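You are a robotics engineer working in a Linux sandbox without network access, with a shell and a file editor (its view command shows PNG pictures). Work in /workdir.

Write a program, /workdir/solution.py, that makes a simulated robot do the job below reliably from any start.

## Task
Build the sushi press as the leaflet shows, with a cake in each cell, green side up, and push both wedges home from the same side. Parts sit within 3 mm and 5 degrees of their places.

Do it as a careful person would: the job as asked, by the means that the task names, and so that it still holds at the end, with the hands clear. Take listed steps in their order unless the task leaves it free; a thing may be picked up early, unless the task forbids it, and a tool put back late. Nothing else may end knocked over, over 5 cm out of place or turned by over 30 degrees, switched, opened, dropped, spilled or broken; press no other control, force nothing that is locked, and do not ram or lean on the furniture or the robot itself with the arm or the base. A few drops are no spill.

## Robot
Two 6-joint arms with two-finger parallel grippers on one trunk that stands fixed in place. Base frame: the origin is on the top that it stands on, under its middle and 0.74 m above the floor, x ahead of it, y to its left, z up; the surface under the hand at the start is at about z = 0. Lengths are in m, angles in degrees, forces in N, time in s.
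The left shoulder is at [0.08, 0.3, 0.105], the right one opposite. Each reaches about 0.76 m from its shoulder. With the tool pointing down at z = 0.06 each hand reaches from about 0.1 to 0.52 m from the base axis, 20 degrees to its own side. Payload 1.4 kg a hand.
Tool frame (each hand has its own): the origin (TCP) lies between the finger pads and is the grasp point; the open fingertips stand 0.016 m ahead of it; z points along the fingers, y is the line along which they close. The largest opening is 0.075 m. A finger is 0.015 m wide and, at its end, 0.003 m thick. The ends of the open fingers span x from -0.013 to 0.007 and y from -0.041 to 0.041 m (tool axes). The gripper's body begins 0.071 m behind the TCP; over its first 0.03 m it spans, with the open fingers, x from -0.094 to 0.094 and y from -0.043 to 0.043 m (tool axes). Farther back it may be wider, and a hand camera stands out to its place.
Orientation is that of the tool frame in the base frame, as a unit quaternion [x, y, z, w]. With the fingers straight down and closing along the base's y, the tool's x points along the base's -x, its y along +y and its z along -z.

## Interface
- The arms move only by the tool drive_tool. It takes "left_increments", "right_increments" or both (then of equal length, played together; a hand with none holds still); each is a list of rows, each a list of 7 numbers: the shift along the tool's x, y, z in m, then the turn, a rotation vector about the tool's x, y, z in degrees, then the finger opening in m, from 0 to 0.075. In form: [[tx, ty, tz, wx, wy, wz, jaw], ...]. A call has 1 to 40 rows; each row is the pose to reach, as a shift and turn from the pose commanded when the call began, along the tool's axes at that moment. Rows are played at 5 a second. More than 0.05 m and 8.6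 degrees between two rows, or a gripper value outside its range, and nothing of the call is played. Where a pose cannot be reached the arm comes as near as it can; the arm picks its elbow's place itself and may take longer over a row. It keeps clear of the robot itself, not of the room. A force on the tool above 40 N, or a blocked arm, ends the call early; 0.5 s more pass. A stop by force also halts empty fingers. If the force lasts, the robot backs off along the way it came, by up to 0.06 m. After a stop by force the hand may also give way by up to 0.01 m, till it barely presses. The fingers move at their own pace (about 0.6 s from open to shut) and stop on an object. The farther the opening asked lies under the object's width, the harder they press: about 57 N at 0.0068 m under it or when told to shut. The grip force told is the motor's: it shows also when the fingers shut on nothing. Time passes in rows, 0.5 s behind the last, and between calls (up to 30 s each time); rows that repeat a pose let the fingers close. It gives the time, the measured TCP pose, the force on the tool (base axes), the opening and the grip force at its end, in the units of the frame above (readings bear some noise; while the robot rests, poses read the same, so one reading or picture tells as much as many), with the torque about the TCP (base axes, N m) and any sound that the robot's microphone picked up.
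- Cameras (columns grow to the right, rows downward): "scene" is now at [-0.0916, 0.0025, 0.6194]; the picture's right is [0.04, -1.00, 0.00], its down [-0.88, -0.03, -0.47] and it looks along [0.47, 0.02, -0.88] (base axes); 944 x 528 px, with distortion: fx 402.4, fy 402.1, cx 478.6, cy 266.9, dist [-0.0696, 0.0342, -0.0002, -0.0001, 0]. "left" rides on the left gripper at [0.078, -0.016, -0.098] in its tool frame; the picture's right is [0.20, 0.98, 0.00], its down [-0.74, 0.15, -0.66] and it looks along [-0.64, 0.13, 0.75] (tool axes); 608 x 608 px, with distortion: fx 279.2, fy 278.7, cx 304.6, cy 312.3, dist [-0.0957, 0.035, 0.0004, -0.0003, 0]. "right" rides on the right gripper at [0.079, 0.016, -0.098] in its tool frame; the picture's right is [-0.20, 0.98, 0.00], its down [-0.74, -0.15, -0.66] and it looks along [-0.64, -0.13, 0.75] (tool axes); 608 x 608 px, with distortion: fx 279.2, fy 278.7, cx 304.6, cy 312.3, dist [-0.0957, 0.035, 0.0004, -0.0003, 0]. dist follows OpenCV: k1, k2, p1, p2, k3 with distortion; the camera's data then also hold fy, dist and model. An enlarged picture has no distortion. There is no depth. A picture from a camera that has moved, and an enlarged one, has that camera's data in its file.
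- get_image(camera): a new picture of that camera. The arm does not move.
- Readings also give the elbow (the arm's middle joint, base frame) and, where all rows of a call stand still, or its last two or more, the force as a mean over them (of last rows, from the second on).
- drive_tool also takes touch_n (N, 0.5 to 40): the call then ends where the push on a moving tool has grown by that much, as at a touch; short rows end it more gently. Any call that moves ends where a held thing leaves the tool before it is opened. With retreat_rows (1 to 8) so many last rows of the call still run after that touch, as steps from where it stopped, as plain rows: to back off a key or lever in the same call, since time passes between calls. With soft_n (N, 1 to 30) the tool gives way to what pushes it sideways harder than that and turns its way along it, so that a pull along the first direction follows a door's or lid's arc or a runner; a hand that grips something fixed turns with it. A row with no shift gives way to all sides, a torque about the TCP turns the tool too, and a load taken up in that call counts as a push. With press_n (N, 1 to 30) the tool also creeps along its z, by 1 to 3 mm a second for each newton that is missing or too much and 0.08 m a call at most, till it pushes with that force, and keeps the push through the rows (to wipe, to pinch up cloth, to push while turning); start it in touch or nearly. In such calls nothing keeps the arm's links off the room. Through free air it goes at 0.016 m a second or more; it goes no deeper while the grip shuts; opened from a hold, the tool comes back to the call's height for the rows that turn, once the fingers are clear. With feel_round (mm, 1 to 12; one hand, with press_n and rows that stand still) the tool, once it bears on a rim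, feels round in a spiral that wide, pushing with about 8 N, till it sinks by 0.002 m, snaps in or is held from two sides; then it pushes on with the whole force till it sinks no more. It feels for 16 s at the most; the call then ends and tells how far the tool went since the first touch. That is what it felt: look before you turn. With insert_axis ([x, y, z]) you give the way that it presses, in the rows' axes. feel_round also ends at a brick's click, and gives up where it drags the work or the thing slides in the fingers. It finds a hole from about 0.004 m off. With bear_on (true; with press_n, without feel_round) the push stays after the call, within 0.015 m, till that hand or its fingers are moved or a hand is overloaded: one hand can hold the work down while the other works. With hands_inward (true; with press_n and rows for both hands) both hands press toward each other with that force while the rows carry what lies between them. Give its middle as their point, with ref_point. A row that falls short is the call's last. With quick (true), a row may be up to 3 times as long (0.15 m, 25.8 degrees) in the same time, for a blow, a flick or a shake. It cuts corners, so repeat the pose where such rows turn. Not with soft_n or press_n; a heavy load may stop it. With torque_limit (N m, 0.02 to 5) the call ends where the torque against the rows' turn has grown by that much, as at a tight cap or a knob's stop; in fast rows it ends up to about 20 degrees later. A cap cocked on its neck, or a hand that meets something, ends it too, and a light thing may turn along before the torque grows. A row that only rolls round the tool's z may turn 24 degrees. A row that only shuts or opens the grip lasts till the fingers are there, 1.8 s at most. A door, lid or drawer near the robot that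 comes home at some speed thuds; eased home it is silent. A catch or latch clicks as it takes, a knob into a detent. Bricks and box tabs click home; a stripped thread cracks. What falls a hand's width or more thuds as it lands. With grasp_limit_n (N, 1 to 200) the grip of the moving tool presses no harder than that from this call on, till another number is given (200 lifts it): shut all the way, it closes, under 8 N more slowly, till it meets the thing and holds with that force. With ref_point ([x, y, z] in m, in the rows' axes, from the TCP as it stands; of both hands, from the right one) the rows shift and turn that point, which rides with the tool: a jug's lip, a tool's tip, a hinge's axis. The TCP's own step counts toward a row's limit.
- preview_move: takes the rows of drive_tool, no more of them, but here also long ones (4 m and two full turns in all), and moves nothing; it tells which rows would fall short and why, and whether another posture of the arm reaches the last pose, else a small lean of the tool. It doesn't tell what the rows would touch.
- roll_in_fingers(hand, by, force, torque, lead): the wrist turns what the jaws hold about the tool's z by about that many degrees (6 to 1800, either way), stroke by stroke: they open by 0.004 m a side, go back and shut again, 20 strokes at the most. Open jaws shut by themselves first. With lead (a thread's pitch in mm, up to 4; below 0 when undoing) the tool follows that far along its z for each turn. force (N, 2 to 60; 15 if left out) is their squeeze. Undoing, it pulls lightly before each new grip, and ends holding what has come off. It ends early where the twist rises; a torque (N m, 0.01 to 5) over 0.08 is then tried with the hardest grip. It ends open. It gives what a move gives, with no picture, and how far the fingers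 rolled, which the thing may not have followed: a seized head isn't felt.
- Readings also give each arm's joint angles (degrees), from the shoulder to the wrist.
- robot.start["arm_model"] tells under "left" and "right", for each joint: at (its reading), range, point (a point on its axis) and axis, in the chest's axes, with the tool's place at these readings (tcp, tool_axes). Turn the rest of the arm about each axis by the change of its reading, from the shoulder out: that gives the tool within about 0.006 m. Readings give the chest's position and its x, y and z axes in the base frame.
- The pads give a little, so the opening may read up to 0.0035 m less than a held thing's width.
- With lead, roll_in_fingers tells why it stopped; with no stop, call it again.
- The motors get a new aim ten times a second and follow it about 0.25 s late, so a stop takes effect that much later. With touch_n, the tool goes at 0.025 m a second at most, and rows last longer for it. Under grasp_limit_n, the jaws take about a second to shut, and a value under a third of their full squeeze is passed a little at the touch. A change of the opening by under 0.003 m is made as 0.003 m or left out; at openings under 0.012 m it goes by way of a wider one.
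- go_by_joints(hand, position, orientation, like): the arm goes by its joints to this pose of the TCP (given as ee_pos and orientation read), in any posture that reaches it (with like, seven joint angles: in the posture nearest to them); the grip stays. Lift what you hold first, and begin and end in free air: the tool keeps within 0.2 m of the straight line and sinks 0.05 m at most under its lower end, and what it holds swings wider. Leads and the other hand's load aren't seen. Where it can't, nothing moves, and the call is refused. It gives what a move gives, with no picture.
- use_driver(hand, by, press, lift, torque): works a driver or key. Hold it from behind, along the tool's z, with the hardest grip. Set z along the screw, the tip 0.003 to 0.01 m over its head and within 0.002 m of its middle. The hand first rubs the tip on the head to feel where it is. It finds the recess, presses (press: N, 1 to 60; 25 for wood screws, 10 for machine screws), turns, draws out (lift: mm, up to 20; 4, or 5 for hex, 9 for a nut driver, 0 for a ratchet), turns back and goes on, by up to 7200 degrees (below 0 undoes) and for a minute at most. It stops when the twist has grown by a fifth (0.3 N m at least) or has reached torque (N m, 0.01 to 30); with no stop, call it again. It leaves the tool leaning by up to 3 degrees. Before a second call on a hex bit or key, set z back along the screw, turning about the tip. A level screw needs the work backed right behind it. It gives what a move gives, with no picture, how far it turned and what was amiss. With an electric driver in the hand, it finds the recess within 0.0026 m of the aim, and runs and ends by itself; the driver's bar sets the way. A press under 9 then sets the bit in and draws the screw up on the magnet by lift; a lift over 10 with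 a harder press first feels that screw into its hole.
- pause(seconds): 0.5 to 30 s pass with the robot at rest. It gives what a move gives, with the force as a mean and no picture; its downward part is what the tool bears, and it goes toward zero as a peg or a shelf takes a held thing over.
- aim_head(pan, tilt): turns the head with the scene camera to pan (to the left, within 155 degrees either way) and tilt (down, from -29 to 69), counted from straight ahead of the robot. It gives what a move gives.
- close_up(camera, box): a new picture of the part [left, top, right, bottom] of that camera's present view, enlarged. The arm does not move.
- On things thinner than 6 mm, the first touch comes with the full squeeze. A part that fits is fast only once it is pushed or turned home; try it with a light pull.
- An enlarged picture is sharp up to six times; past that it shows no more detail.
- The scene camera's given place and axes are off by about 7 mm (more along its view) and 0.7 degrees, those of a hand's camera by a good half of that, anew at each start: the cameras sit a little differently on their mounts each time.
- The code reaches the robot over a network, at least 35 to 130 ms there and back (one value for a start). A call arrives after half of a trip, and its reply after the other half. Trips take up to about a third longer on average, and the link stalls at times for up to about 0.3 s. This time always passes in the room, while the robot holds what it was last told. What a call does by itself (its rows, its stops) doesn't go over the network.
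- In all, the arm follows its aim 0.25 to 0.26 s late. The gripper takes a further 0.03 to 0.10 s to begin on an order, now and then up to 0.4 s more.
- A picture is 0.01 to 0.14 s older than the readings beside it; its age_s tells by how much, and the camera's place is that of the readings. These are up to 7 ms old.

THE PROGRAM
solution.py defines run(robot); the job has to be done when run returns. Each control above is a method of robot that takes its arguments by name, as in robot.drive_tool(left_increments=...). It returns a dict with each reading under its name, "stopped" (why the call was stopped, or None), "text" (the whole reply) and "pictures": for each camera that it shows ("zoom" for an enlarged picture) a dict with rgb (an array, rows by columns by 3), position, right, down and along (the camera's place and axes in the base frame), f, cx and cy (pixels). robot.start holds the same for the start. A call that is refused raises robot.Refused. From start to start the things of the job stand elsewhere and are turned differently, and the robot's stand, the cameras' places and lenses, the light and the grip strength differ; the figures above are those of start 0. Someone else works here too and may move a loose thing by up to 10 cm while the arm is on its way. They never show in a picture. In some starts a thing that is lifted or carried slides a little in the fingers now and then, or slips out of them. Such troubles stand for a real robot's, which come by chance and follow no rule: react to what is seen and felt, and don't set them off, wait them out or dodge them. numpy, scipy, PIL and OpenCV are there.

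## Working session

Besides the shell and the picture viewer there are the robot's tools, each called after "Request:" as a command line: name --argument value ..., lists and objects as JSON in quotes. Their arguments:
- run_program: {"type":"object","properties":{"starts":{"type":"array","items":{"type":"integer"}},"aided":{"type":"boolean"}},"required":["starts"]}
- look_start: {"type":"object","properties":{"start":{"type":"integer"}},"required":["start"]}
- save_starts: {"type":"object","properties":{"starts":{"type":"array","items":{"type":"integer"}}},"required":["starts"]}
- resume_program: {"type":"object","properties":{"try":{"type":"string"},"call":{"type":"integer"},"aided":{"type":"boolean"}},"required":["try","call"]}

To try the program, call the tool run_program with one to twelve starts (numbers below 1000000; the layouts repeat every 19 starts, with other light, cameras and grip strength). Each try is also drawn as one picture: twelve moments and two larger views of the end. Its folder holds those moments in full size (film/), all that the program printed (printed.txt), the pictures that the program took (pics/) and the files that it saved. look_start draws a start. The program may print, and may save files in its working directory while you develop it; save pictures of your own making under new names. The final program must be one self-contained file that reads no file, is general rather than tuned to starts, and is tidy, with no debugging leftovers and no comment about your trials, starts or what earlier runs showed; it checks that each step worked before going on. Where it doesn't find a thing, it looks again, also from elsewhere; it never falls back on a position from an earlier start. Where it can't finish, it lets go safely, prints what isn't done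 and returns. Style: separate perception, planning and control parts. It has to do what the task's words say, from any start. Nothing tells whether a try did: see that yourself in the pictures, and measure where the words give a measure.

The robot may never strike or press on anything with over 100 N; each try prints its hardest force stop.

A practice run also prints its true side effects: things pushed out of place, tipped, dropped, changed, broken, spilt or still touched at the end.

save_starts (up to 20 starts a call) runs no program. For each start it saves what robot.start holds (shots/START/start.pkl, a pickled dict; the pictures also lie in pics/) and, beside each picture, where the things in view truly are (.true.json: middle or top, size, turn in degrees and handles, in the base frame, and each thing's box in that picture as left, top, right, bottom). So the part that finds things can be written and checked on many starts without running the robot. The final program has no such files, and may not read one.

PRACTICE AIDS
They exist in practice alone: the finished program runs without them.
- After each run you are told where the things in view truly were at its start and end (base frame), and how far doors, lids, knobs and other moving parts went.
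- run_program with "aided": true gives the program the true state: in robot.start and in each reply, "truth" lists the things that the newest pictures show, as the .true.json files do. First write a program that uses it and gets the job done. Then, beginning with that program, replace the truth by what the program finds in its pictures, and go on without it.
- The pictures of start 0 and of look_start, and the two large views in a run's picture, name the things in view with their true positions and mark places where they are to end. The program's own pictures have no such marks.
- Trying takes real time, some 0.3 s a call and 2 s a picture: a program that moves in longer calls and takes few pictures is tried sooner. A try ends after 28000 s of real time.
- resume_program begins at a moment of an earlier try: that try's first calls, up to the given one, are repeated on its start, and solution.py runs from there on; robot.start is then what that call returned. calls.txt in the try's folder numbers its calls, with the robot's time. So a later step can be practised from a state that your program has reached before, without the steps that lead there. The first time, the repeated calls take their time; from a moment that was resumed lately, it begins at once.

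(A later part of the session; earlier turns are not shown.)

```bash
cd /workdir && grep -v "drive " runs/023_start1/dev.txt | cut -c1-330 | tail -45; cat src/22_robot_shapes.py src/52_grips.py
```

```text
 156 1446 #656     press right True 0.55/2108 cam moved [ 0.8 -1.3  0.2 -0.1 -0.3  0.1] mount [-2.2  4.5  1.6] sd [0.5 0.7 0.7]
 161 1452 #659     press right True 0.48/1542 cam moved [-0.1 -0.3  0.6 -0.1  0.1 -0. ] mount [-2.2  4.5  1.6] sd [0.5 0.7 0.7]
 163 1455 #661 START right {'sushi': [([325, 10, 70], -90.0, 0)], 'press': [([325, 8, 77], 90.0, 0)], 'cross': [([325, 10, 103], -90.0, 0)], 'wedge': [([317, -112, 121], -90.0, 6), ([313, 132, 121], -89.0, 7)]}
 165 1458 #664 JAW 56 w 56.1 N 0.1 F [-0.2 -1.  -0.4] {'sushi': [([325, 10, 70], -90.0, 0)], 'press': [([325, 8, 77], 90.0, 0)], 'cross': [([325, 10, 103], -90.0, 0)], 'wedge': [([317, -112, 121], -90.0, 6), ([313, 132, 121], -89.0, 7)]}
 167 1460 #667 JAW 52 w 52.1 N 0.0 F [-0.5 -1.3 -0.3] {'sushi': [([325, 10, 70], -90.0, 0)], 'press': [([325, 8, 77], 90.0, 0)], 'cross': [([325, 10, 103], -90.0, 0)], 'wedge': [([317, -112, 121], -90.0, 6), ([313, 132, 120], -89.0, 7)]}
 170 1463 #670 JAW 49 w 49.2 N 0.1 F [-0.1  1.   0.3] {'sushi': [([325, 10, 70], -90.0, 0)], 'press': [([325, 8, 77], 90.0, 0)], 'cross': [([325, 10, 103], -90.0, 0)], 'wedge': [([317, -112, 121], -90.0, 6), ([313, 132, 120], -89.0, 7)]}
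 172 1465 #673 JAW 46 w 46.2 N 0.1 F [ 0.4 -0.9 -0.6] {'sushi': [([325, 10, 70], -90.0, 0)], 'press': [([325, 8, 77], 90.0, 0)], 'cross': [([325, 10, 103], -90.0, 0)], 'wedge': [([320, -112, 120], -90.0, 0), ([313, 132, 120], -89.0, 7)]}
 174 1465 #674     press right True 0.54/1298 cam moved [ 1.6  0.2  0.2 -0.1 -0.2 -0.3] mount [-2.1  4.6  1.6] sd [0.5 0.6 0.7]
 177 1470 #677 JAW 43 w 43.2 N 0.2 F [-1.5 -1.2 -0.2] {'sushi': [([325, 10, 70], -90.0, 0)], 'press': [([325, 8, 77], 90.0, 0)], 'cross': [([325, 10, 103], -90.0, 0)], 'wedge': [([323, -112, 120], -90.0, 0), ([313, 132, 120], -89.0, 7)]}
 180 1472 #680 JAW 40 w 40.3 N 0.3 F [-1.  -0.1 -1. ] {'sushi': [([325, 10, 70], -90.0, 0)], 'press': [([325, 8, 77], 90.0, 0)], 'cross': [([325, 10, 103], -90.0, 0)], 'wedge': [([325, -112, 120], -90.0, 0), ([313, 132, 120], -89.0, 7)]}
 183 1474 #683 JAW 37 w 38.9 N 12.2 F [-0.7 -0.9  0.5] {'sushi': [([325, 10, 70], -90.0, 0)], 'press': [([325, 8, 77], 90.0, 0)], 'cross': [([325, 10, 103], -90.0, 0)], 'wedge': [([325, -113, 120], -90.0, 0), ([313, 132, 121], -89.0, 6)]}
 186 1477 #686 JAW 34 w 38.9 N 21.9 F [-1.2 -0.8 -0.4] {'sushi': [([325, 10, 70], -90.0, 0)], 'press': [([325, 8, 77], 90.0, 0)], 'cross': [([325, 10, 103], -90.0, 0)], 'wedge': [([325, -113, 120], -90.0, 0), ([313, 132, 121], -89.0, 6)]}
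 189 1477 #687     press right True 0.51/1153 cam moved [-0.3  0.3 -0.3  0.   0.2 -0. ] mount [-2.   4.6  1.6] sd [0.5 0.6 0.7]
 195 1483 #691     press right True 0.53/1096 cam moved [-0.4 -1.4 -0.5 -0.1 -0.2  0.1] mount [-2.   4.5  1.6] sd [0.5 0.6 0.7]
 196 1483 #691     seated True 0.71/221 [ 0.5  5.6 -0.2] 2.1 deg err [-0.6 -1.3 -0.3] yaw -91/-90 tilt 2/0
 198 1483 #692 END {'sushi': [([325, 10, 70], -90.0, 0)], 'press': [([325, 8, 77], 90.0, 0)], 'cross': [([325, 10, 103], -90.0, 0)], 'wedge': [([325, -113, 120], -90.0, 0), ([313, 132, 120], -89.0, 7)]}
 208 1509 #698     press left True 0.55/1893 cam moved [-1.5 -0.9  0.5 -0.2  0.2 -0. ] mount [-0.3  1.3  1.6] sd [0.5 0.6 0.5]
 211 1514 #701     press left True 0.49/1626 cam moved [-0.3  0.6  0.3  0.1 -0.2  0. ] mount [-0.3  1.4  1.7] sd [0.5 0.6 0.5]
 213 1517 #703 START left {'sushi': [([325, 10, 70], -90.0, 0)], 'press': [([325, 8, 77], 90.0, 0)], 'cross': [([325, 10, 103], -90.0, 0)], 'wedge': [([325, -113, 120], -90.0, 0), ([313, 132, 120], -89.0, 7)]}
 216 1519 #706 JAW 56 w 55.8 N 0.1 F [-0.2  0.5 -0.7] {'sushi': [([325, 10, 70], -90.0, 0)], 'press': [([325, 8, 77], 90.0, 0)], 'cross': [([325, 10, 103], -90.0, 0)], 'wedge': [([325, -113, 120], -90.0, 0), ([313, 132, 120], -89.0, 7)]}
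 218 1522 #709 JAW 52 w 51.8 N 0.1 F [-0.8  1.  -0.4] {'sushi': [([325, 10, 70], -90.0, 0)], 'press': [([325, 8, 77], 90.0, 0)], 'cross': [([325, 10, 103], -90.0, 0)], 'wedge': [([324, -113, 120], -90.0, 0), ([314, 131, 120], -90.0, 7)]}
 221 1524 #712 JAW 49 w 48.8 N 0.1 F [-0.9  1.  -0.2] {'sushi': [([325, 10, 70], -90.0, 0)], 'press': [([325, 8, 77], 90.0, 0)], 'cross': [([325, 10, 103], -90.0, 0)], 'wedge': [([324, -112, 120], -90.0, 0), ([316, 131, 121], -90.0, 6)]}
 223 1526 #715 JAW 46 w 45.9 N 0.1 F [-1.5  1.3 -1.4] {'sushi': [([325, 10, 70], -90.0, 0)], 'press': [([325, 8, 77], 90.0, 0)], 'cross': [([325, 10, 103], -90.0, 0)], 'wedge': [([324, -112, 120], -90.0, 0), ([319, 132, 120], -90.0, 0)]}
 226 1526 #716     press left True 0.53/1180 cam moved [-1.5  0.4  0.2 -0.   0.3  0.3] mount [-0.4  1.6  1.8] sd [0.5 0.6 0.5]
 230 1532 #719 JAW 43 w 42.9 N 0.0 F [-1.2  0.4  0. ] {'sushi': [([325, 10, 70], -90.0, 0)], 'press': [([325, 8, 77], 90.0, 0)], 'cross': [([325, 10, 103], -90.0, 0)], 'wedge': [([324, -112, 120], -90.0, 0), ([323, 132, 120], -90.0, 0)]}
 232 1535 #722 JAW 40 w 39.9 N 0.2 F [ 0.  -1.1  1.6] {'sushi': [([325, 10, 70], -90.0, 0)], 'press': [([325, 8, 77], 90.0, 0)], 'cross': [([325, 10, 103], -90.0, 0)], 'wedge': [([324, -112, 120], -90.0, 0), ([325, 132, 120], -90.0, 0)]}
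 235 1537 #725 JAW 37 w 39.3 N 13.9 F [ 0.5 -1.9  2.3] {'sushi': [([325, 10, 70], -90.0, 0)], 'press': [([325, 8, 77], 90.0, 0)], 'cross': [([325, 10, 103], -90.0, 0)], 'wedge': [([324, -112, 120], -90.0, 0), ([325, 132, 120], -90.0, 0)]}
 240 1544 #728 JAW 34 w 38.9 N 22.2 F [-1.4  1.4 -0.9] {'sushi': [([325, 10, 70], -90.0, 0)], 'press': [([325, 8, 77], 90.0, 0)], 'cross': [([325, 10, 103], -90.0, 0)], 'wedge': [([324, -112, 120], -90.0, 0), ([325, 132, 120], -90.0, 1)]}
 242 1544 #729     press left True 0.50/1235 cam moved [ 0.2  0.2 -0.2  0.  -0.1 -0.1] mount [-0.5  1.6  1.9] sd [0.5 0.6 0.5]
 247 1550 #733     press left True 0.50/1119 cam moved [ 0.5 -1.2 -0.2 -0.   0.2 -0.1] mount [-0.5  1.6  1.9] sd [0.5 0.6 0.5]
 247 1550 #733     seated True 0.73/218 [ 0.5  5.9 -1.3] 2.1 deg err [ 0.1 -2.3 -1.3] yaw -89/-90 tilt 2/0
 249 1550 #734 END {'sushi': [([325, 10, 70], -90.0, 0)], 'press': [([325, 8, 77], 90.0, 0)], 'cross': [([325, 10, 103], -90.0, 0)], 'wedge': [([324, -112, 120], -90.0, 0), ([324, 132, 120], -90.0, 0)]}
 259 1594 #738 LATER {'sushi': [([325, 10, 70], -90.0, 0)], 'press': [([325, 8, 77], 90.0, 0)], 'cross': [([325, 10, 103], -90.0, 0)], 'wedge': [([324, -112, 120], -90.0, 0), ([324, 132, 120], -90.0, 0)]}

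# ======================================================================================
# Perception: the robot's own shape (mm, in the frames of its links)
# ======================================================================================
def skin(solids, spacing):
    """Points over the surface of solids."""
    points = []
    for solid in solids:
        for a, b, c in solid.facets:
            n = math.ceil(max(np.linalg.norm(e) for e in (b - a, c - b, a - c)) / spacing * 1.5)
            i, j = np.triu_indices(n + 1)
            points.append(a + np.outer(i / n, b - a) + np.outer((j - i) / n, c - a))
    points = np.vstack(points)
    first = np.unique(np.round(points / spacing), axis=0, return_index=True)[1]
    return np.vstack([points[first]] + [solid.corners for solid in solids])


def finger_solids(sign):
    """A finger whose pad lies in the plane y = 0."""
    layers = [((-4, 7), 3, 16), ((-18, 7), 7, 0), ((-39, 7), 14, -20), ((-60, 7), 21, -35),
              ((-97, 7), 28, -49), ((-97, 7), 28, -70)]
    layers = [(xs, (0, sign * thickness), z) for xs, thickness, z in layers]
    return [loft(layers[:3]), loft(layers[2:4]), loft(layers[3:])]


def round_rod(radius, centre, zs):
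    return Solid([(centre[0] + radius * math.cos(a), centre[1] + radius * math.sin(a), z)
                  for a in (np.arange(8) + 0.5) * math.pi / 4 for z in zs])


FINGERS = {sign: Shape(finger_solids(sign)) for sign in (1, -1)}
PALM = Shape([block((-97, 7), both(46), (-87, -62)), block((-100, -70), both(16), (-110, -87)),
              round_rod(31, (-44, 0), (-190, -87)), block((-15, 85), both(20), (-130, -113))])
CAMERA_BODY = Shape([block(both(22), both(22), (-28, -1))])
LINKS = {0: Shape([round_rod(42, (0, 0), (-105, -45)), block((-35, 55), both(42), (-45, 35))]),
         1: Shape([block(both(33), both(36), (30, 70)), block(both(27), both(28), (70, 190)),
                   block(both(36), both(42), (190, 302))]),
         2: Shape([block((-40, 75), both(48), (-40, 95)), block((70, 285), both(38), (25, 95))]),
         3: Shape([block((-35, 110), both(36), (-35, 100))])}
ROBOT_STAND = Shape([round_rod(56, (0, 0), (0, 60)), loft([(both(35), both(35), 60), ((-140, 10), both(60), 700)])]
                    + [block((22, 98), both(102, y), (0, 7)) for y in (300, -300)])



# ======================================================================================
# Planning: ways to hold each kind of part
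# ======================================================================================
WIDEST = 75 * MM
PAD = pose((1.5 * MM, 0, 8 * MM))
OFF_PAD = inverse(PAD)
PAD_SPACING = 2.0
PAD_POINTS = MM * np.array([(x, 0, z) for z in np.arange(-9, 16, PAD_SPACING)
                            for x in np.arange(6, -18 + 0.875 * max(z, 0), -PAD_SPACING)])


def cross_wall_pinches(thickness):
    return [(1, thickness, 0, [(x, 0, 30) for x in (0, -8, 8, -16, 16, -46, 46)] + [(x, 0, 7) for x in (0, -14, 14)]),
            (2, 38, 0.5, [(x, 0, 19) for x in (0, -17, 17, -44, 44)]),
            (0, 54.8, 2, [(0, 0, 6)])]


# Pairs of opposite faces: their axis, their distance, a price for using them, and points midway between them (mm).
PINCHES = {'long wall': [(1, 10, 0, [(x, 0, z) for x in (0, -56, 56) for z in (36, 8)]),
                         (2, 44, 1, [(x, 0, 22) for x in (0, -56, 56)]),
                         (0, 48.8, 1, [(x, 0, 38) for x in (0, -56, 56)]),
                         (0, 11.4, 1, [(x, 0, 38) for x in (-97.3, 97.3)])],
           'end wall': cross_wall_pinches(10),
           'divider': cross_wall_pinches(6),
           'cake': [(1, 50, 0, [(x, 0, z) for x in (0, -13, 13) for z in (23, 8)]),
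                    (0, 45, 0, [(0, y, z) for y in (0, -15, 15) for z in (23, 8)]),
                    (2, 29.8, 1, [(0, 0, 14.9), (0, -15, 14.9), (0, 15, 14.9), (-18, 0, 14.9), (18, 0, 14.9)])],
           'lid': [(1, 15.8, 0, [(x, 0, 35) for x in (0, -25, 25, -50, 50)]),
                   (1, 29.6, 0.5, [(x, 0, 25) for x in (0, -40, 40, -72, 72)]),
                   (1, 54.4, 1, [(x, 0, 9) for x in (0, -56, 56)]),
                   (2, 38, 1, [(x, 0, 19) for x in (0, -50, 50)]),
                   (0, 48.8, 1, [(0, y, 8) for y in (-20, 20)])],
           'bar': [(1, 30, 0, [(x, 0, 8) for x in (0, -20, 20, -40, 40, -65, 65, -90, 90)]),
                   (2, 14, 1, [(x, y, 7) for x in (0, -50, 50) for y in (-8, 8)])],
           'wedge': [(0, 13.8, 0, [(0, y, z) for y in (-19, -24) for z in (11, 15)]),
                     (2, 19.9, 0, [(0, -19, 9.95)]),
                     (0, 8, 1, [(0, 4, 7), (0, 18, 6)]),
                     (1, 60, 1, [(0, 0, 5)])]}


class Grip:
    """The tool's pose in a part's frame, and the part's width between the pads."""

    def __init__(self, kind, T, width):
        self.kind, self.T, self.width, self.gaps = kind, T, width, {}

    def own_gap(self, jaw, mount):
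        """The gap between the opened hand and the part itself."""
        if jaw not in self.gaps:
            self.gaps[jaw] = PART_SPACES[self.kind].gap(hand_clouds(self.T, jaw, mount))
        return self.gaps[jaw]


class Pinch(Grip):
    """A planned grip on a pair of faces, with a price for how poorly it holds.

    The hand may come askew (lean and twist, about its x and z); the part then turns as the pads close, into `square`.
    """

    def __init__(self, kind, faces, square, askew=(0.0, 0.0)):
        axis, width, price = faces[:3]
        super().__init__(kind, square @ PAD @ turn(X, askew[0]) @ turn(Z, askew[1]) @ OFF_PAD if any(askew) else square, width * MM)
        self.faces, self.square, self.askew = faces, square, np.array(askew)
        self.attitude = tuple(np.round(square[:3, 1:3].ravel(), 2))
        shape, points = SHAPES[kind], apply(self.T, PAD_POINTS)
        closing = self.T[:3, 1] / self.T[axis, 1]
        points = points + np.outer(square[axis, 3] - points[:, axis], closing)
        inset = (width / 2 - 1.2) * MM * closing
        held = points[(shape.material_at(points + inset) >= 0) & (shape.material_at(points - inset) >= 0)]
        area, self.cost = len(held) * PAD_SPACING ** 2, math.inf
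        if area >= 24 and np.abs(askew).max() < 38 * DEG:
            lever = np.linalg.norm(held.mean(0) - shape.face_points.mean(0))
            self.cost = (price + max(110 / area, 0.5) + (lever / (45 * MM)) ** 2
                         + (askew[0] / (20 * DEG)) ** 2 + (askew[1] * shape.radius / (15 * MM)) ** 2)

    def varied(self, rng, scale):
        x, z, spin, lean, twist = rng.normal(size=5) * scale * (5 * MM, 2 * MM, 7 * DEG, 10 * DEG, 12 * DEG)
        return Pinch(self.kind, self.faces, self.square @ PAD @ shift(x, 0, z) @ turn(Y, spin) @ OFF_PAD, self.askew + (lean, twist))


@functools.cache
def grips_of(kind):
    """The square grips of a kind of part in which the pads cover enough of it, and their poses as one array."""
    grips = []
    for faces in PINCHES[kind]:
        y, u, v = np.roll(np.eye(3), -faces[0], 0)
        for anchor, angle, depth in itertools.product(faces[3], np.arange(0, 360, 15) * DEG, (-8, -5, -2, 1, 4)):
            z = math.cos(angle) * u + math.sin(angle) * v
            grips += [Pinch(kind, faces, frame((np.array(anchor) + depth * z) * MM, z, closing) @ OFF_PAD) for closing in (y, -y)]
    grips = [grip for grip in grips if grip.cost < math.inf]
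    return grips, np.array([grip.T for grip in grips])


PART_SPACES = {kind: Space([Node(np.eye(4), SHAPES[kind])]) for kind in PINCHES}
PART_CLOUDS = {kind: Cloud(skin(SHAPES[kind].solids, 6 * MM)) for kind in PINCHES}
```

```bash
cd /workdir && cat src/54_routes.py src/50_space.py
```

```text
# ======================================================================================
# Planning: the route of a part into its slot
# ======================================================================================
PARKED = {side: np.array([115 * s, 5, 5, 75, 0, 0]) * DEG for side, s in zip(SIDES, (1, -1))}
TIGHTEST, STEEPEST, FIRST_LIFT, RELAY_PRICE = 0.8 * MM, 62 * DEG, 15 * MM, 4.0
TAKING_CLEARANCES = (1.3, 2.5, 4, 6, 9, 13)
HAND_CORNERS = np.vstack([FINGERS[1].corners, FINGERS[-1].corners, PALM.corners, [(0.1, 0, -0.1)]])


def arm_nodes(calibration, q, jaw):
    links = calibration.links(q)
    return [Node(links[k], shape) for k, shape in LINKS.items()] + hand_nodes(links[-1], jaw, calibration.mount())


def tightness(gap):
    return 3 * max(0.0, 1 - gap / (6 * MM)) ** 2 if gap >= TIGHTEST else math.inf


def hand_bottom(T):
    return (T[..., 2, :3] @ HAND_CORNERS.T).min(-1) + T[..., 2, 3]


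def strain(calibration, poses, *shifts):
    """A price for tool poses, and the same shifted, by their lean and how near they bring the joints to their ends."""
    lean = np.arccos(np.clip(-poses[:, 2, 2], -1, 1))
    price, upright = np.full(len(poses), np.inf), lean < STEEPEST
    margin = np.min([joint_margin(calibration.rough_joints(pose(offset) @ poses[upright]))
                     for offset in (np.zeros(3),) + shifts], axis=0)
    price[upright] = np.where(margin > 2.5 * DEG, np.maximum(10 * DEG - margin, 0) / (4 * DEG), np.inf)
    return price + (lean / (50 * DEG)) ** 2


def finite_order(prices):
    order = np.argsort(prices, kind='stable')
    return order[np.isfinite(prices[order])]


class Visit:
    """A stop of a hand at a part: the part's pose, the jaws' opening, and the shift that takes the open hand clear."""

    def __init__(self, side, grip, part, jaw, away, cost):
        self.side, self.grip, self.part, self.jaw, self.away, self.cost = side, grip, part, jaw, away, cost
        self.T, self.drop = part @ grip.T, None


class Router:
    """Chooses the arm and the grip that bring one part into a slot, if need be by way of a rest on the table."""

    def __init__(self, world, calibrations, body, slot):
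        self.world, self.calibrations, self.body, self.slot = world, calibrations, body, slot
        self.grips, self.grip_poses = grips_of(body.kind)
        self.grip_costs = np.array([grip.cost for grip in self.grips])
        for T in body.failed_grips:
            self.grip_costs += 3 * np.exp(-np.linalg.norm((self.grip_poses - T) @ PAD[:, 3], axis=1) / (12 * MM))
        self.spaces = {side: Space(world.obstacles(without=body) + arm_nodes(calibrations[other], PARKED[other], WIDEST))
                       for side, other in (SIDES, SIDES[::-1])}
        self.way = world.base.T[:3, :3] @ slot.way
        self.seat_strains = {side: np.min([strain(calibrations[side], T @ self.grip_poses, (slot.clear - slot.drops[0]) * self.way)
                                           for T in slot.poses(world.base, slot.drops[0])], axis=0) for side in SIDES}
        self.seats, self.onwards = {}, {}

    def visit(self, side, grip, part, clearances, care=0.4):
        """The best way for the open hand to and from a part; None if there is none. Care weighs the gap to the part."""
        calibration, T, options = self.calibrations[side], part @ grip.T, []
        q = calibration.rough_joints(T)
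        for clearance in clearances:
            jaw = min(grip.width + 2 * clearance * MM, WIDEST)
            own = grip.own_gap(jaw, calibration.mount())
            if own < TIGHTEST:
                continue
            mover = Mover(calibration, self.spaces[side], jaw)
            gap = mover.gap(q)
            if gap < TIGHTEST:
                break
            options.append((care * tightness(own) + tightness(gap) - 0.01 * clearance, care * tightness(own), gap, mover))
            if own > 8 * MM:
                break
        if not options:
            return None
        _, price, gap, mover = min(options, key=lambda option: option[0])
        height = max(apply(part, self.body.shape.corners)[:, 2].max() - hand_bottom(T) + 12 * MM, 25 * MM)
        best = None
        for away in (height * Z, min(height / -T[2, 2], 70 * MM) * -T[:3, 2]):
            least = min([gap] + [mover.gap(calibration.rough_joints(moved(T, share * away))) for share in (1, 0.6, 0.3)])
            if price + tightness(least) < (best.cost - 0.2 if best else math.inf):
                best = Visit(side, grip, part, mover.jaw, away, price + tightness(least))
            if least > gap - 0.5 * MM:
                break
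        return best

    def take(self, side, grip, part):
        return self.visit(side, grip, part, TAKING_CLEARANCES, 1.0)

    def seat(self, side, grip):
        """The best way to let the part go in its slot, priced with the arm's strain; None if there is none."""
        if (side, grip) not in self.seats:
            calibration, slot, best = self.calibrations[side], self.slot, None
            shut = Mover(calibration, self.spaces[side], grip.width)
            for drop in slot.drops:
                for part in slot.poses(self.world.base, drop):
                    T, out = part @ grip.T, (slot.clear - drop) * self.way
                    price = strain(calibration, T[None], out)[0] + (drop - slot.drops[0]) / (5 * MM)
                    visit = price < (best.cost if best else math.inf) and self.visit(side, grip, part, (1.8, 3, 5))
                    if visit:
                        coming = min(shut.gap(calibration.rough_joints(moved(T, share * out))) for share in (1, 0.5))
                        visit.cost, visit.drop = visit.cost + price + tightness(coming + 1 * MM), drop
                        best = visit if visit.cost < (best.cost if best else math.inf) else best
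            self.seats[side, grip] = best
        return self.seats[side, grip]

    def take_strains(self, side, part):
        poses = part @ self.grip_poses
        above = hand_bottom(poses) > apply(part, self.body.shape.corners)[:, 2].min()
        return np.where(above, strain(self.calibrations[side], poses, FIRST_LIFT * Z) + self.grip_costs, np.inf)

    def direct(self, part, patience=60):
        """The price and the first visit of the best route with no rest between."""
        rough = np.array([self.take_strains(side, part) for side in SIDES])
        total = rough + [self.seat_strains[side] for side in SIDES]
        best, chosen = math.inf, None
        for k, i in zip(*np.unravel_index(finite_order(total.ravel()), total.shape)):
            if total[k, i] > best - 0.5 or patience < 0:
                break
            patience -= 1 if chosen else 0.1
            take = self.take(SIDES[k], self.grips[i], part)
            seat = take and total[k, i] + take.cost < best and self.seat(SIDES[k], self.grips[i])
            if seat and rough[k, i] + take.cost + seat.cost < best:
                best, chosen = rough[k, i] + take.cost + seat.cost, take
        return best, chosen

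    def _room(self, points):
        """How far points are from everything on the table."""
        cell, corner = 5 * MM, self.world.zone()[:, 0]
        free = np.zeros(np.ceil(np.ptp(self.world.zone(), axis=1) / cell).astype(int), np.uint8)
        free[1:-1, 1:-1] = 1
        feet = [Node(pose(foot), LINKS[0]) for foot in ARM_FOOT.values()]
        for node in self.world.obstacles(without=self.body)[1:] + feet:
            for solid in node.shape.solids:
                outline = np.round((apply(node.T, solid.corners)[:, :2] - corner) / cell).astype(np.int32)
                cv2.fillConvexPoly(free, cv2.convexHull(np.ascontiguousarray(outline[:, ::-1])), 0)
        cells = np.clip(np.round((points[..., :2] - corner) / cell).astype(int), 0, np.array(free.shape) - 1)
        return cv2.distanceTransform(free, cv2.DIST_L2, 3)[cells[..., 0], cells[..., 1]] * cell

    def relays(self):
        """Poses in which the part could rest on the bare table, their prices, and a guess at the price from there on."""
        shape, (low, high) = self.body.shape, self.world.zone()[1]
        spots = [(x, y, 0) for x in np.arange(0.09, 0.5, 0.035) for y in np.arange(low + 0.12, high - 0.1, 0.05)]
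        places = np.array([pose(spot) @ turn(Z, yaw) for spot in spots for yaw in np.arange(0, 360, 30) * DEG])
        poses, prices, onwards = [], [], []
        for rest, turns in RESTS[self.body.kind]:
            T = lying(self.body.kind, rest)
            size = np.ptp(apply(T, shape.corners), axis=0)
            outline = apply(T, shape.face_points[:60]) @ np.swapaxes(places[:, :3, :3], 1, 2) + places[:, None, :3, 3]
            room = self._room(outline).min(1)
            here, room = places[room > 18 * MM] @ T, room[room > 18 * MM]
            onward = self._onward_guess(T, here)
            remote = np.linalg.norm(here[:, :2, 3] - (0.19, self.world.home[1] / 2), axis=1)
            stranded = 16 + 10 * turns + 15 * remote
            for flip in symmetries(self.body.kind):
                poses.append(here @ flip)
                prices.append(RELAY_PRICE + 0.25 * size[2] / size[:2].min() + 2 * np.maximum(1 - room / (45 * MM), 0) + 3 * remote)
                onwards.append(np.minimum(onward, stranded))
        poses, prices = np.concatenate(poses), np.concatenate(prices)
        for T in self.body.rested:
            alike = np.abs((poses[:, :3, :3] * T[:3, :3]).sum(1)).min(1) > math.cos(40 * DEG)
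            prices = prices + 8 * (alike & (np.linalg.norm(poses[:, :3, 3] - T[:3, 3], axis=1) < 0.08))
        return poses, prices, np.concatenate(onwards)

    def _onward_guess(self, rest, parts):
        """For parts that all lie as `rest` does: the price of the direct route, were nothing in the way of taking them."""
        held, guess = rest @ self.grip_poses, np.full(len(parts), np.inf)
        usable = (hand_bottom(held) > 1.5 * MM) & (-held[:, 2, 2] > math.cos(STEEPEST))
        for side in SIDES:
            served = set()
            for i in finite_order(np.where(usable, self.grip_costs + self.seat_strains[side], np.inf))[:150]:
                grip = self.grips[i]
                if grip.attitude not in served and self.seat(side, grip):
                    served.add(grip.attitude)
                    price = grip.cost + self.seat(side, grip).cost
                    guess = np.minimum(guess, price + strain(self.calibrations[side], parts @ grip.T, 30 * MM * Z))
        return guess

    def relay_guesses(self, side, grip):
        poses, prices, onwards = self.relays
        usable = np.nonzero(poses[:, 2, :3] @ grip.T[:3, 2] < -math.cos(STEEPEST))[0]
        tools, guesses = poses[usable] @ grip.T, np.full(len(poses), np.inf)
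        guesses[usable] = np.where(hand_bottom(tools) > TIGHTEST, strain(self.calibrations[side], tools, 30 * MM * Z), np.inf)
        return guesses + prices + onwards

    def relay(self, side, grip, patience=8):
        """The price from here on and the visit that sets the held part down best."""
        poses, _, onwards = self.relays
        guesses, best, chosen = self.relay_guesses(side, grip), math.inf, None
        for j in finite_order(guesses):
            if guesses[j] > best - 1.5 or patience < 0:
                break
            patience -= 1 if chosen else 0.2
            put = self.visit(side, grip, poses[j], (1.8, 3, 5, 8))
            if put:
                if j not in self.onwards:
                    self.onwards[j] = min(self.direct(poses[j], 10)[0], onwards[j] + 5)
                price = guesses[j] - onwards[j] + put.cost + self.onwards[j]
                if price < best:
                    best, chosen = price, put
        return best, chosen

    def by_relay(self):
        """The price and the first visit of the best route that has a rest between."""
        options, best, chosen = [], math.inf, None
        for side in SIDES:
            rough, served = self.take_strains(side, self.body.T), {}
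            for i in finite_order(rough)[:400]:
                grip = self.grips[i]
                known = served.get(grip.attitude, (math.inf,))[0]
                take = rough[i] < known - 0.5 and self.take(side, grip, self.body.T)
                if take and rough[i] + take.cost < known:
                    served[grip.attitude] = rough[i] + take.cost, take
            options += [(price + self.relay_guesses(side, take.grip).min(initial=math.inf), price, take)
                        for price, take in served.values()]
        for guess, price, take in sorted(options, key=lambda option: option[0])[:5]:
            if guess < best - 1.5:
                total = price + self.relay(take.side, take.grip)[0]
                best, chosen = (total, take) if total < best else (best, chosen)
        return best, chosen

    def improvise(self):
        """For a part that no listed grip takes well: varies the grips, skewing them too, till one has room."""
        rng, part, ranked = np.random.default_rng(0), self.body.T, []
        upright = [grip for grip in self.grips if (part @ grip.T)[2, 2] < -0.45]
        for scale, count in ((1.7, 1500), (1, 250), (0.7, 200), (0.5, 200), (0.3, 150), (0.2, 150)):
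            parents = [(side, grip) for _, side, grip in ranked[:12]] or list(itertools.product(SIDES, upright))
            for i in rng.integers(len(parents), size=count):
                side, grip = parents[i][0], parents[i][1].varied(rng, scale)
                ranked.append((self._shortfall(side, grip), side, grip))
            ranked.sort(key=lambda entry: entry[0])
        takes = [(price, self.take(side, grip, part)) for price, side, grip in ranked[:30] if price < math.inf]
        return min(((price + take.cost, take) for price, take in takes if take), key=lambda t: t[0], default=(0, None))[1]

    def _shortfall(self, side, grip):
        """The price of taking the part with a grip, which goes on rising where the hand would collide."""
        calibration, T = self.calibrations[side], self.body.T @ grip.T
        price = grip.cost + strain(calibration, T[None], 2 * FIRST_LIFT * Z)[0]
        for clearance in TAKING_CLEARANCES if price < math.inf else ():
            jaw = min(grip.width + 2 * clearance * MM, WIDEST)
            if grip.own_gap(jaw, calibration.mount()) > 2 * MM:
                gap = Mover(calibration, self.spaces[side], jaw).gap(calibration.rough_joints(T))
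                return price + 2 * tightness(max(gap, TIGHTEST)) + max(TIGHTEST - gap, 0) / (0.4 * MM)
        return math.inf

    def guess(self):
        """A quick guess at the price of the route."""
        return min([3 * RELAY_PRICE] + [(self.take_strains(side, self.body.T) + self.seat_strains[side]).min() for side in SIDES])

    def next_visit(self, side, grip):
        """Where the held part goes: into the slot or, if that is too hard with this grip, onto the table."""
        seat = self.seat(side, grip)
        if seat and seat.cost < 2.5 * RELAY_PRICE:
            return seat
        price, put = self.relay(side, grip)
        return seat if seat and seat.cost < price else put


def choose_part(world, calibrations, slot):
    """The router of the loose part that is best for the slot, and the visit that takes it; None if none can be taken."""
    bodies = [body for body in world.loose() if body.kind == slot.kind]
    bodies = [body for body in bodies if world.on_press(body)] or bodies
    slots = [slot] + [s for s in world.slots if s.kind == slot.kind and s is not slot and not s.body]
    routers = [[Router(world, calibrations, body, s) for s in slots] for body in bodies]
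    guesses = [[router.guess() for router in row] for row in routers]
    order = sorted(itertools.permutations(range(len(bodies))), key=lambda p: sum(guesses[i][k] for k, i in enumerate(p)))
    for router in dict.fromkeys(routers[p[0]][0] for p in order if p):
        price, visit = router.direct(router.body.T)
        if price > 2.5 * RELAY_PRICE:
            price, visit = min((price, visit), router.by_relay(), key=lambda route: route[0])
        if visit is None or visit.cost > 3.5:
            rival = router.improvise()
            visit = rival if rival and (visit is None or rival.cost < visit.cost - 1) else visit
        if visit:
            return router, visit
    return None


# ======================================================================================
# Planning: clearance and paths
# ======================================================================================
SIGHT = 30 * MM
CARRY_HEIGHT = 60 * MM


class Cloud:
    """Points that ride on a moving frame, the room that they need, and a ball round them."""

    def __init__(self, points, room=0.0):
        self.points, self.room = np.asarray(points, np.float32), room
        self.centre = (self.points.min(0) + self.points.max(0)) / 2
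        self.radius = float(np.linalg.norm(self.points - self.centre, axis=1).max())


FINGER_CLOUDS = {sign: [Cloud(skin(shape.solids[:1], 4 * MM)), Cloud(skin(shape.solids[1:], 8 * MM), 1.5 * MM)]
                 for sign, shape in FINGERS.items()}
PALM_CLOUD, CAMERA_CLOUD = Cloud(skin(PALM.solids, 12 * MM), 3 * MM), Cloud(skin(CAMERA_BODY.solids, 8 * MM), 4 * MM)
LINK_CLOUDS = {k: Cloud(skin(shape.solids, 25 * MM), 6 * MM) for k, shape in LINKS.items() if k >= 2}


class Space:
    """Obstacles as convex solids. Gaps are measured to their faces' planes, so they err on the safe side."""

    def __init__(self, nodes):
        most = max(node.shape.planes.shape[1] for node in nodes)
        stack = []
        for node in nodes:
            planes = node.shape.planes @ inverse(node.T)
            stack.append(np.concatenate([planes] + [planes[:, :1]] * (most - planes.shape[1]), 1))
        self.planes = np.concatenate(stack).transpose(1, 0, 2).astype(np.float32)

    def gap(self, clouds):
        """The least gap to clouds given as (pose, cloud), up to SIGHT."""
        centres = np.array([T[:3, :3] @ cloud.centre + T[:3, 3] for T, cloud in clouds], np.float32)
        rough = (self.planes[..., :3] @ centres.T + self.planes[..., 3:]).max(0)
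        least = SIGHT
        for (T, cloud), gaps in zip(clouds, rough.T):
            near = np.nonzero(gaps < cloud.radius + cloud.room + least)[0]
            if len(near):
                planes = self.planes[:, near] @ T.astype(np.float32)
                least = min(least, float((planes[..., :3] @ cloud.points.T + planes[..., 3:]).max(0).min()) - cloud.room)
        return least


def hand_frames(T, jaw, mount):
    """Poses of the two fingers, the palm and the camera."""
    return T @ shift(y=jaw / 2), T @ shift(y=-jaw / 2), T, T @ mount


def hand_nodes(T, jaw, mount):
    return [Node(*pair) for pair in zip(hand_frames(T, jaw, mount), (FINGERS[1], FINGERS[-1], PALM, CAMERA_BODY))]


def hand_clouds(T, jaw, mount):
    plus, minus, palm, camera = hand_frames(T, jaw, mount)
    return ([(plus, c) for c in FINGER_CLOUDS[1]] + [(minus, c) for c in FINGER_CLOUDS[-1]]
            + [(palm, PALM_CLOUD), (camera, CAMERA_CLOUD)])


def lowest(clouds):
    return min(float((cloud.points @ T[2, :3]).min() + T[2, 3]) for T, cloud in clouds)


OWN_LINKS = {k: Space([Node(np.eye(4), LINKS[k])]) for k in (0, 1)}
OWN_LINKS[2] = Space([Node(np.eye(4), Shape([block((-40, 190), both(45), (0, 95))]))])


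class Mover:
    """One arm, with its jaws at some opening and perhaps a load, among obstacles."""

    def __init__(self, calibration, space, jaw, load=None):
        self.calibration, self.space, self.jaw, self.load = calibration, space, jaw, load
        self.mount = calibration.mount()

    def clouds(self, T):
        carried = [(T @ self.load[0], self.load[1])] if self.load else []
        return hand_clouds(T, self.jaw, self.mount) + carried

    def measure(self, q):
        """The least gap to the obstacles, to the arm itself, and the height of the hand's lowest point."""
        links = self.calibration.links(q)
        clouds = self.clouds(links[-1])
        gap = self.space.gap(clouds + [(links[k], cloud) for k, cloud in LINK_CLOUDS.items()])
        own = SIGHT
        for k, space in OWN_LINKS.items():
            back = inverse(links[k])
            own = min(own, space.gap([(back @ T, cloud) for T, cloud in clouds]))
        return gap, own, lowest(clouds)

    def gap(self, q):
        if joint_margin(q) < 0.5 * DEG:
            return -1.0
        gap, own, _ = self.measure(q)
        return min(gap, own + 1 * MM)

    def is_free(self, q, margin):
        if joint_margin(q) < 1.5 * DEG:
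            return False
        gap, own, height = self.measure(q)
        return gap >= margin and own >= 4 * MM and height >= CARRY_HEIGHT

    def straight(self, A, B, step=8 * MM):
        """Joint angles along the tool's straight way; None where that leaves the arm's range."""
        qs = self.calibration.rough_joints(np.array([A] + line(A, B, step, 3 * DEG)))
        if joint_margin(qs).min() < 0.5 * DEG or np.abs(np.diff(qs, axis=0)).max() > 15 * DEG:
            return None
        return qs

    def way_out(self, q, margin):
        """A short straight way from a tight spot into free air, as joint angles; None if there is none."""
        if self.is_free(q, margin):
            return [q]
        T = self.calibration.links(q)[-1]
        home = unit((ARM_FOOT[self.calibration.side] - T[:3, 3]) * (1, 1, 0))
        tight = min(self.gap(q) - 0.7 * MM, 4 * MM)
        options = [(up + 0.8 * abs(back) + 0.9 * abs(front) + 0.0012 * lean, up, back, front, lean)
                   for up in (0, 0.015, 0.03, 0.05, 0.075, 0.1) for back in (0, 0.03, 0.07, 0.12, -0.04)
                   for front in (0, 0.04, 0.09) for lean in (0, 12, 25)]
        for _, up, back, front, lean in sorted(options)[1:]:
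            end = pose(T[:3, 3] + up * Z + back * home - front * X, rotation(np.cross(Z, home) * lean * DEG) @ T[:3, :3])
            if self.is_free(self.calibration.rough_joints(end), margin):
                qs = self.straight(T, end)
                if qs is not None and all(self.gap(step) >= tight for step in qs[1:]):
                    return [q] + list(qs[1:])
        return None

    def sweeps_free(self, a, b, margin):
        count = math.ceil(travel(a, b) / (1.6 * margin))
        order = sorted(range(1, count), key=lambda i: -(i & -i))
        return all(self.is_free(a + (b - a) * i / count, margin) for i in order)

    def connect(self, a, b, margin, tries=400):
        """A path between two free postures: straight in the joints, else by two random trees; shortened."""
        if self.sweeps_free(a, b, margin):
            return [a, b]
        rng = np.random.default_rng(1)
        trees = [[(a, None)], [(b, None)]]
        for attempt in range(tries):
            grown, other = trees[attempt % 2], trees[1 - attempt % 2]
            width = min(1.0, 0.3 + attempt / 60) * np.array([25, 30, 30, 35, 30, 40]) * DEG
            goal = np.clip(a + (b - a) * rng.random() + rng.normal(size=6) * width - np.array([0, 12, 0, 10, 0, 0]) * DEG,
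                           JOINT_LOW + 3 * DEG, JOINT_HIGH - 3 * DEG)
            near = min(grown, key=lambda node: travel(node[0], goal))
            goal = near[0] + (goal - near[0]) * min(1.0, 0.25 / travel(near[0], goal))
            if not (self.is_free(goal, margin) and self.sweeps_free(near[0], goal, margin)):
                continue
            grown.append((goal, near))
            for mate in sorted(other, key=lambda node: travel(node[0], goal))[:2]:
                if self.sweeps_free(goal, mate[0], margin):
                    path = branch(grown[-1])[::-1] + branch(mate)
                    return self.shorten(path if attempt % 2 == 0 else path[::-1], margin, rng)
        return None

    def shorten(self, path, margin, rng):
        for _ in range(25):
            i, j = sorted(rng.choice(len(path) - 1, 2, replace=False))
            a, b = (path[k] + (path[k + 1] - path[k]) * rng.random() for k in (i, j))
            if self.sweeps_free(a, b, margin):
                path = path[:i + 1] + [a, b] + path[j + 1:]
        return path

    def path(self, a, b, margins):
        """Joint angles from one posture to another, out of and into tight spots; None if no way is found."""
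        for margin in margins:
            leave, enter = self.way_out(a, margin), self.way_out(b, margin)
            middle = leave and enter and self.connect(leave[-1], enter[-1], margin)
            if middle:
                return leave[:-1] + middle + enter[-2::-1]
        return None

    def viewpoints(self, target, reaches, hiders, count):
        """Free postures in which the hand's camera sees a point, above the fingers in its picture."""
        rng = np.random.default_rng(2)
        angles = rng.uniform((-180, 125, -180), (180, 178, 180), (3000, 3))
        cameras = np.tile(np.eye(4), (len(angles), 1, 1))
        cameras[:, :3, :3] = Rotation.from_euler('ZYZ', angles, degrees=True).as_matrix()
        cameras[:, :3, 3] = target - cameras[:, :3, 2] * rng.uniform(*reaches, (len(angles), 1))
        qs = self.calibration.rough_joints(cameras @ turn(X, -20 * DEG) @ inverse(self.mount))
        fit = joint_margin(qs) > 6 * DEG
        return list(itertools.islice((q for q, T in zip(qs[fit], cameras[fit])
                                      if in_sight(T[:3, 3], target[None], hiders, 0.0)[0] and self.is_free(q, 26 * MM)), count))


def travel(a, b):
    """About how far the hand's farthest point goes between two postures."""
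    return float(np.linalg.norm((b - a) * (0.5, 0.45, 0.4, 0.27, 0.2, 0.16))) + 1e-9


def branch(node):
    return [node[0]] + (branch(node[1]) if node[1] else [])
```

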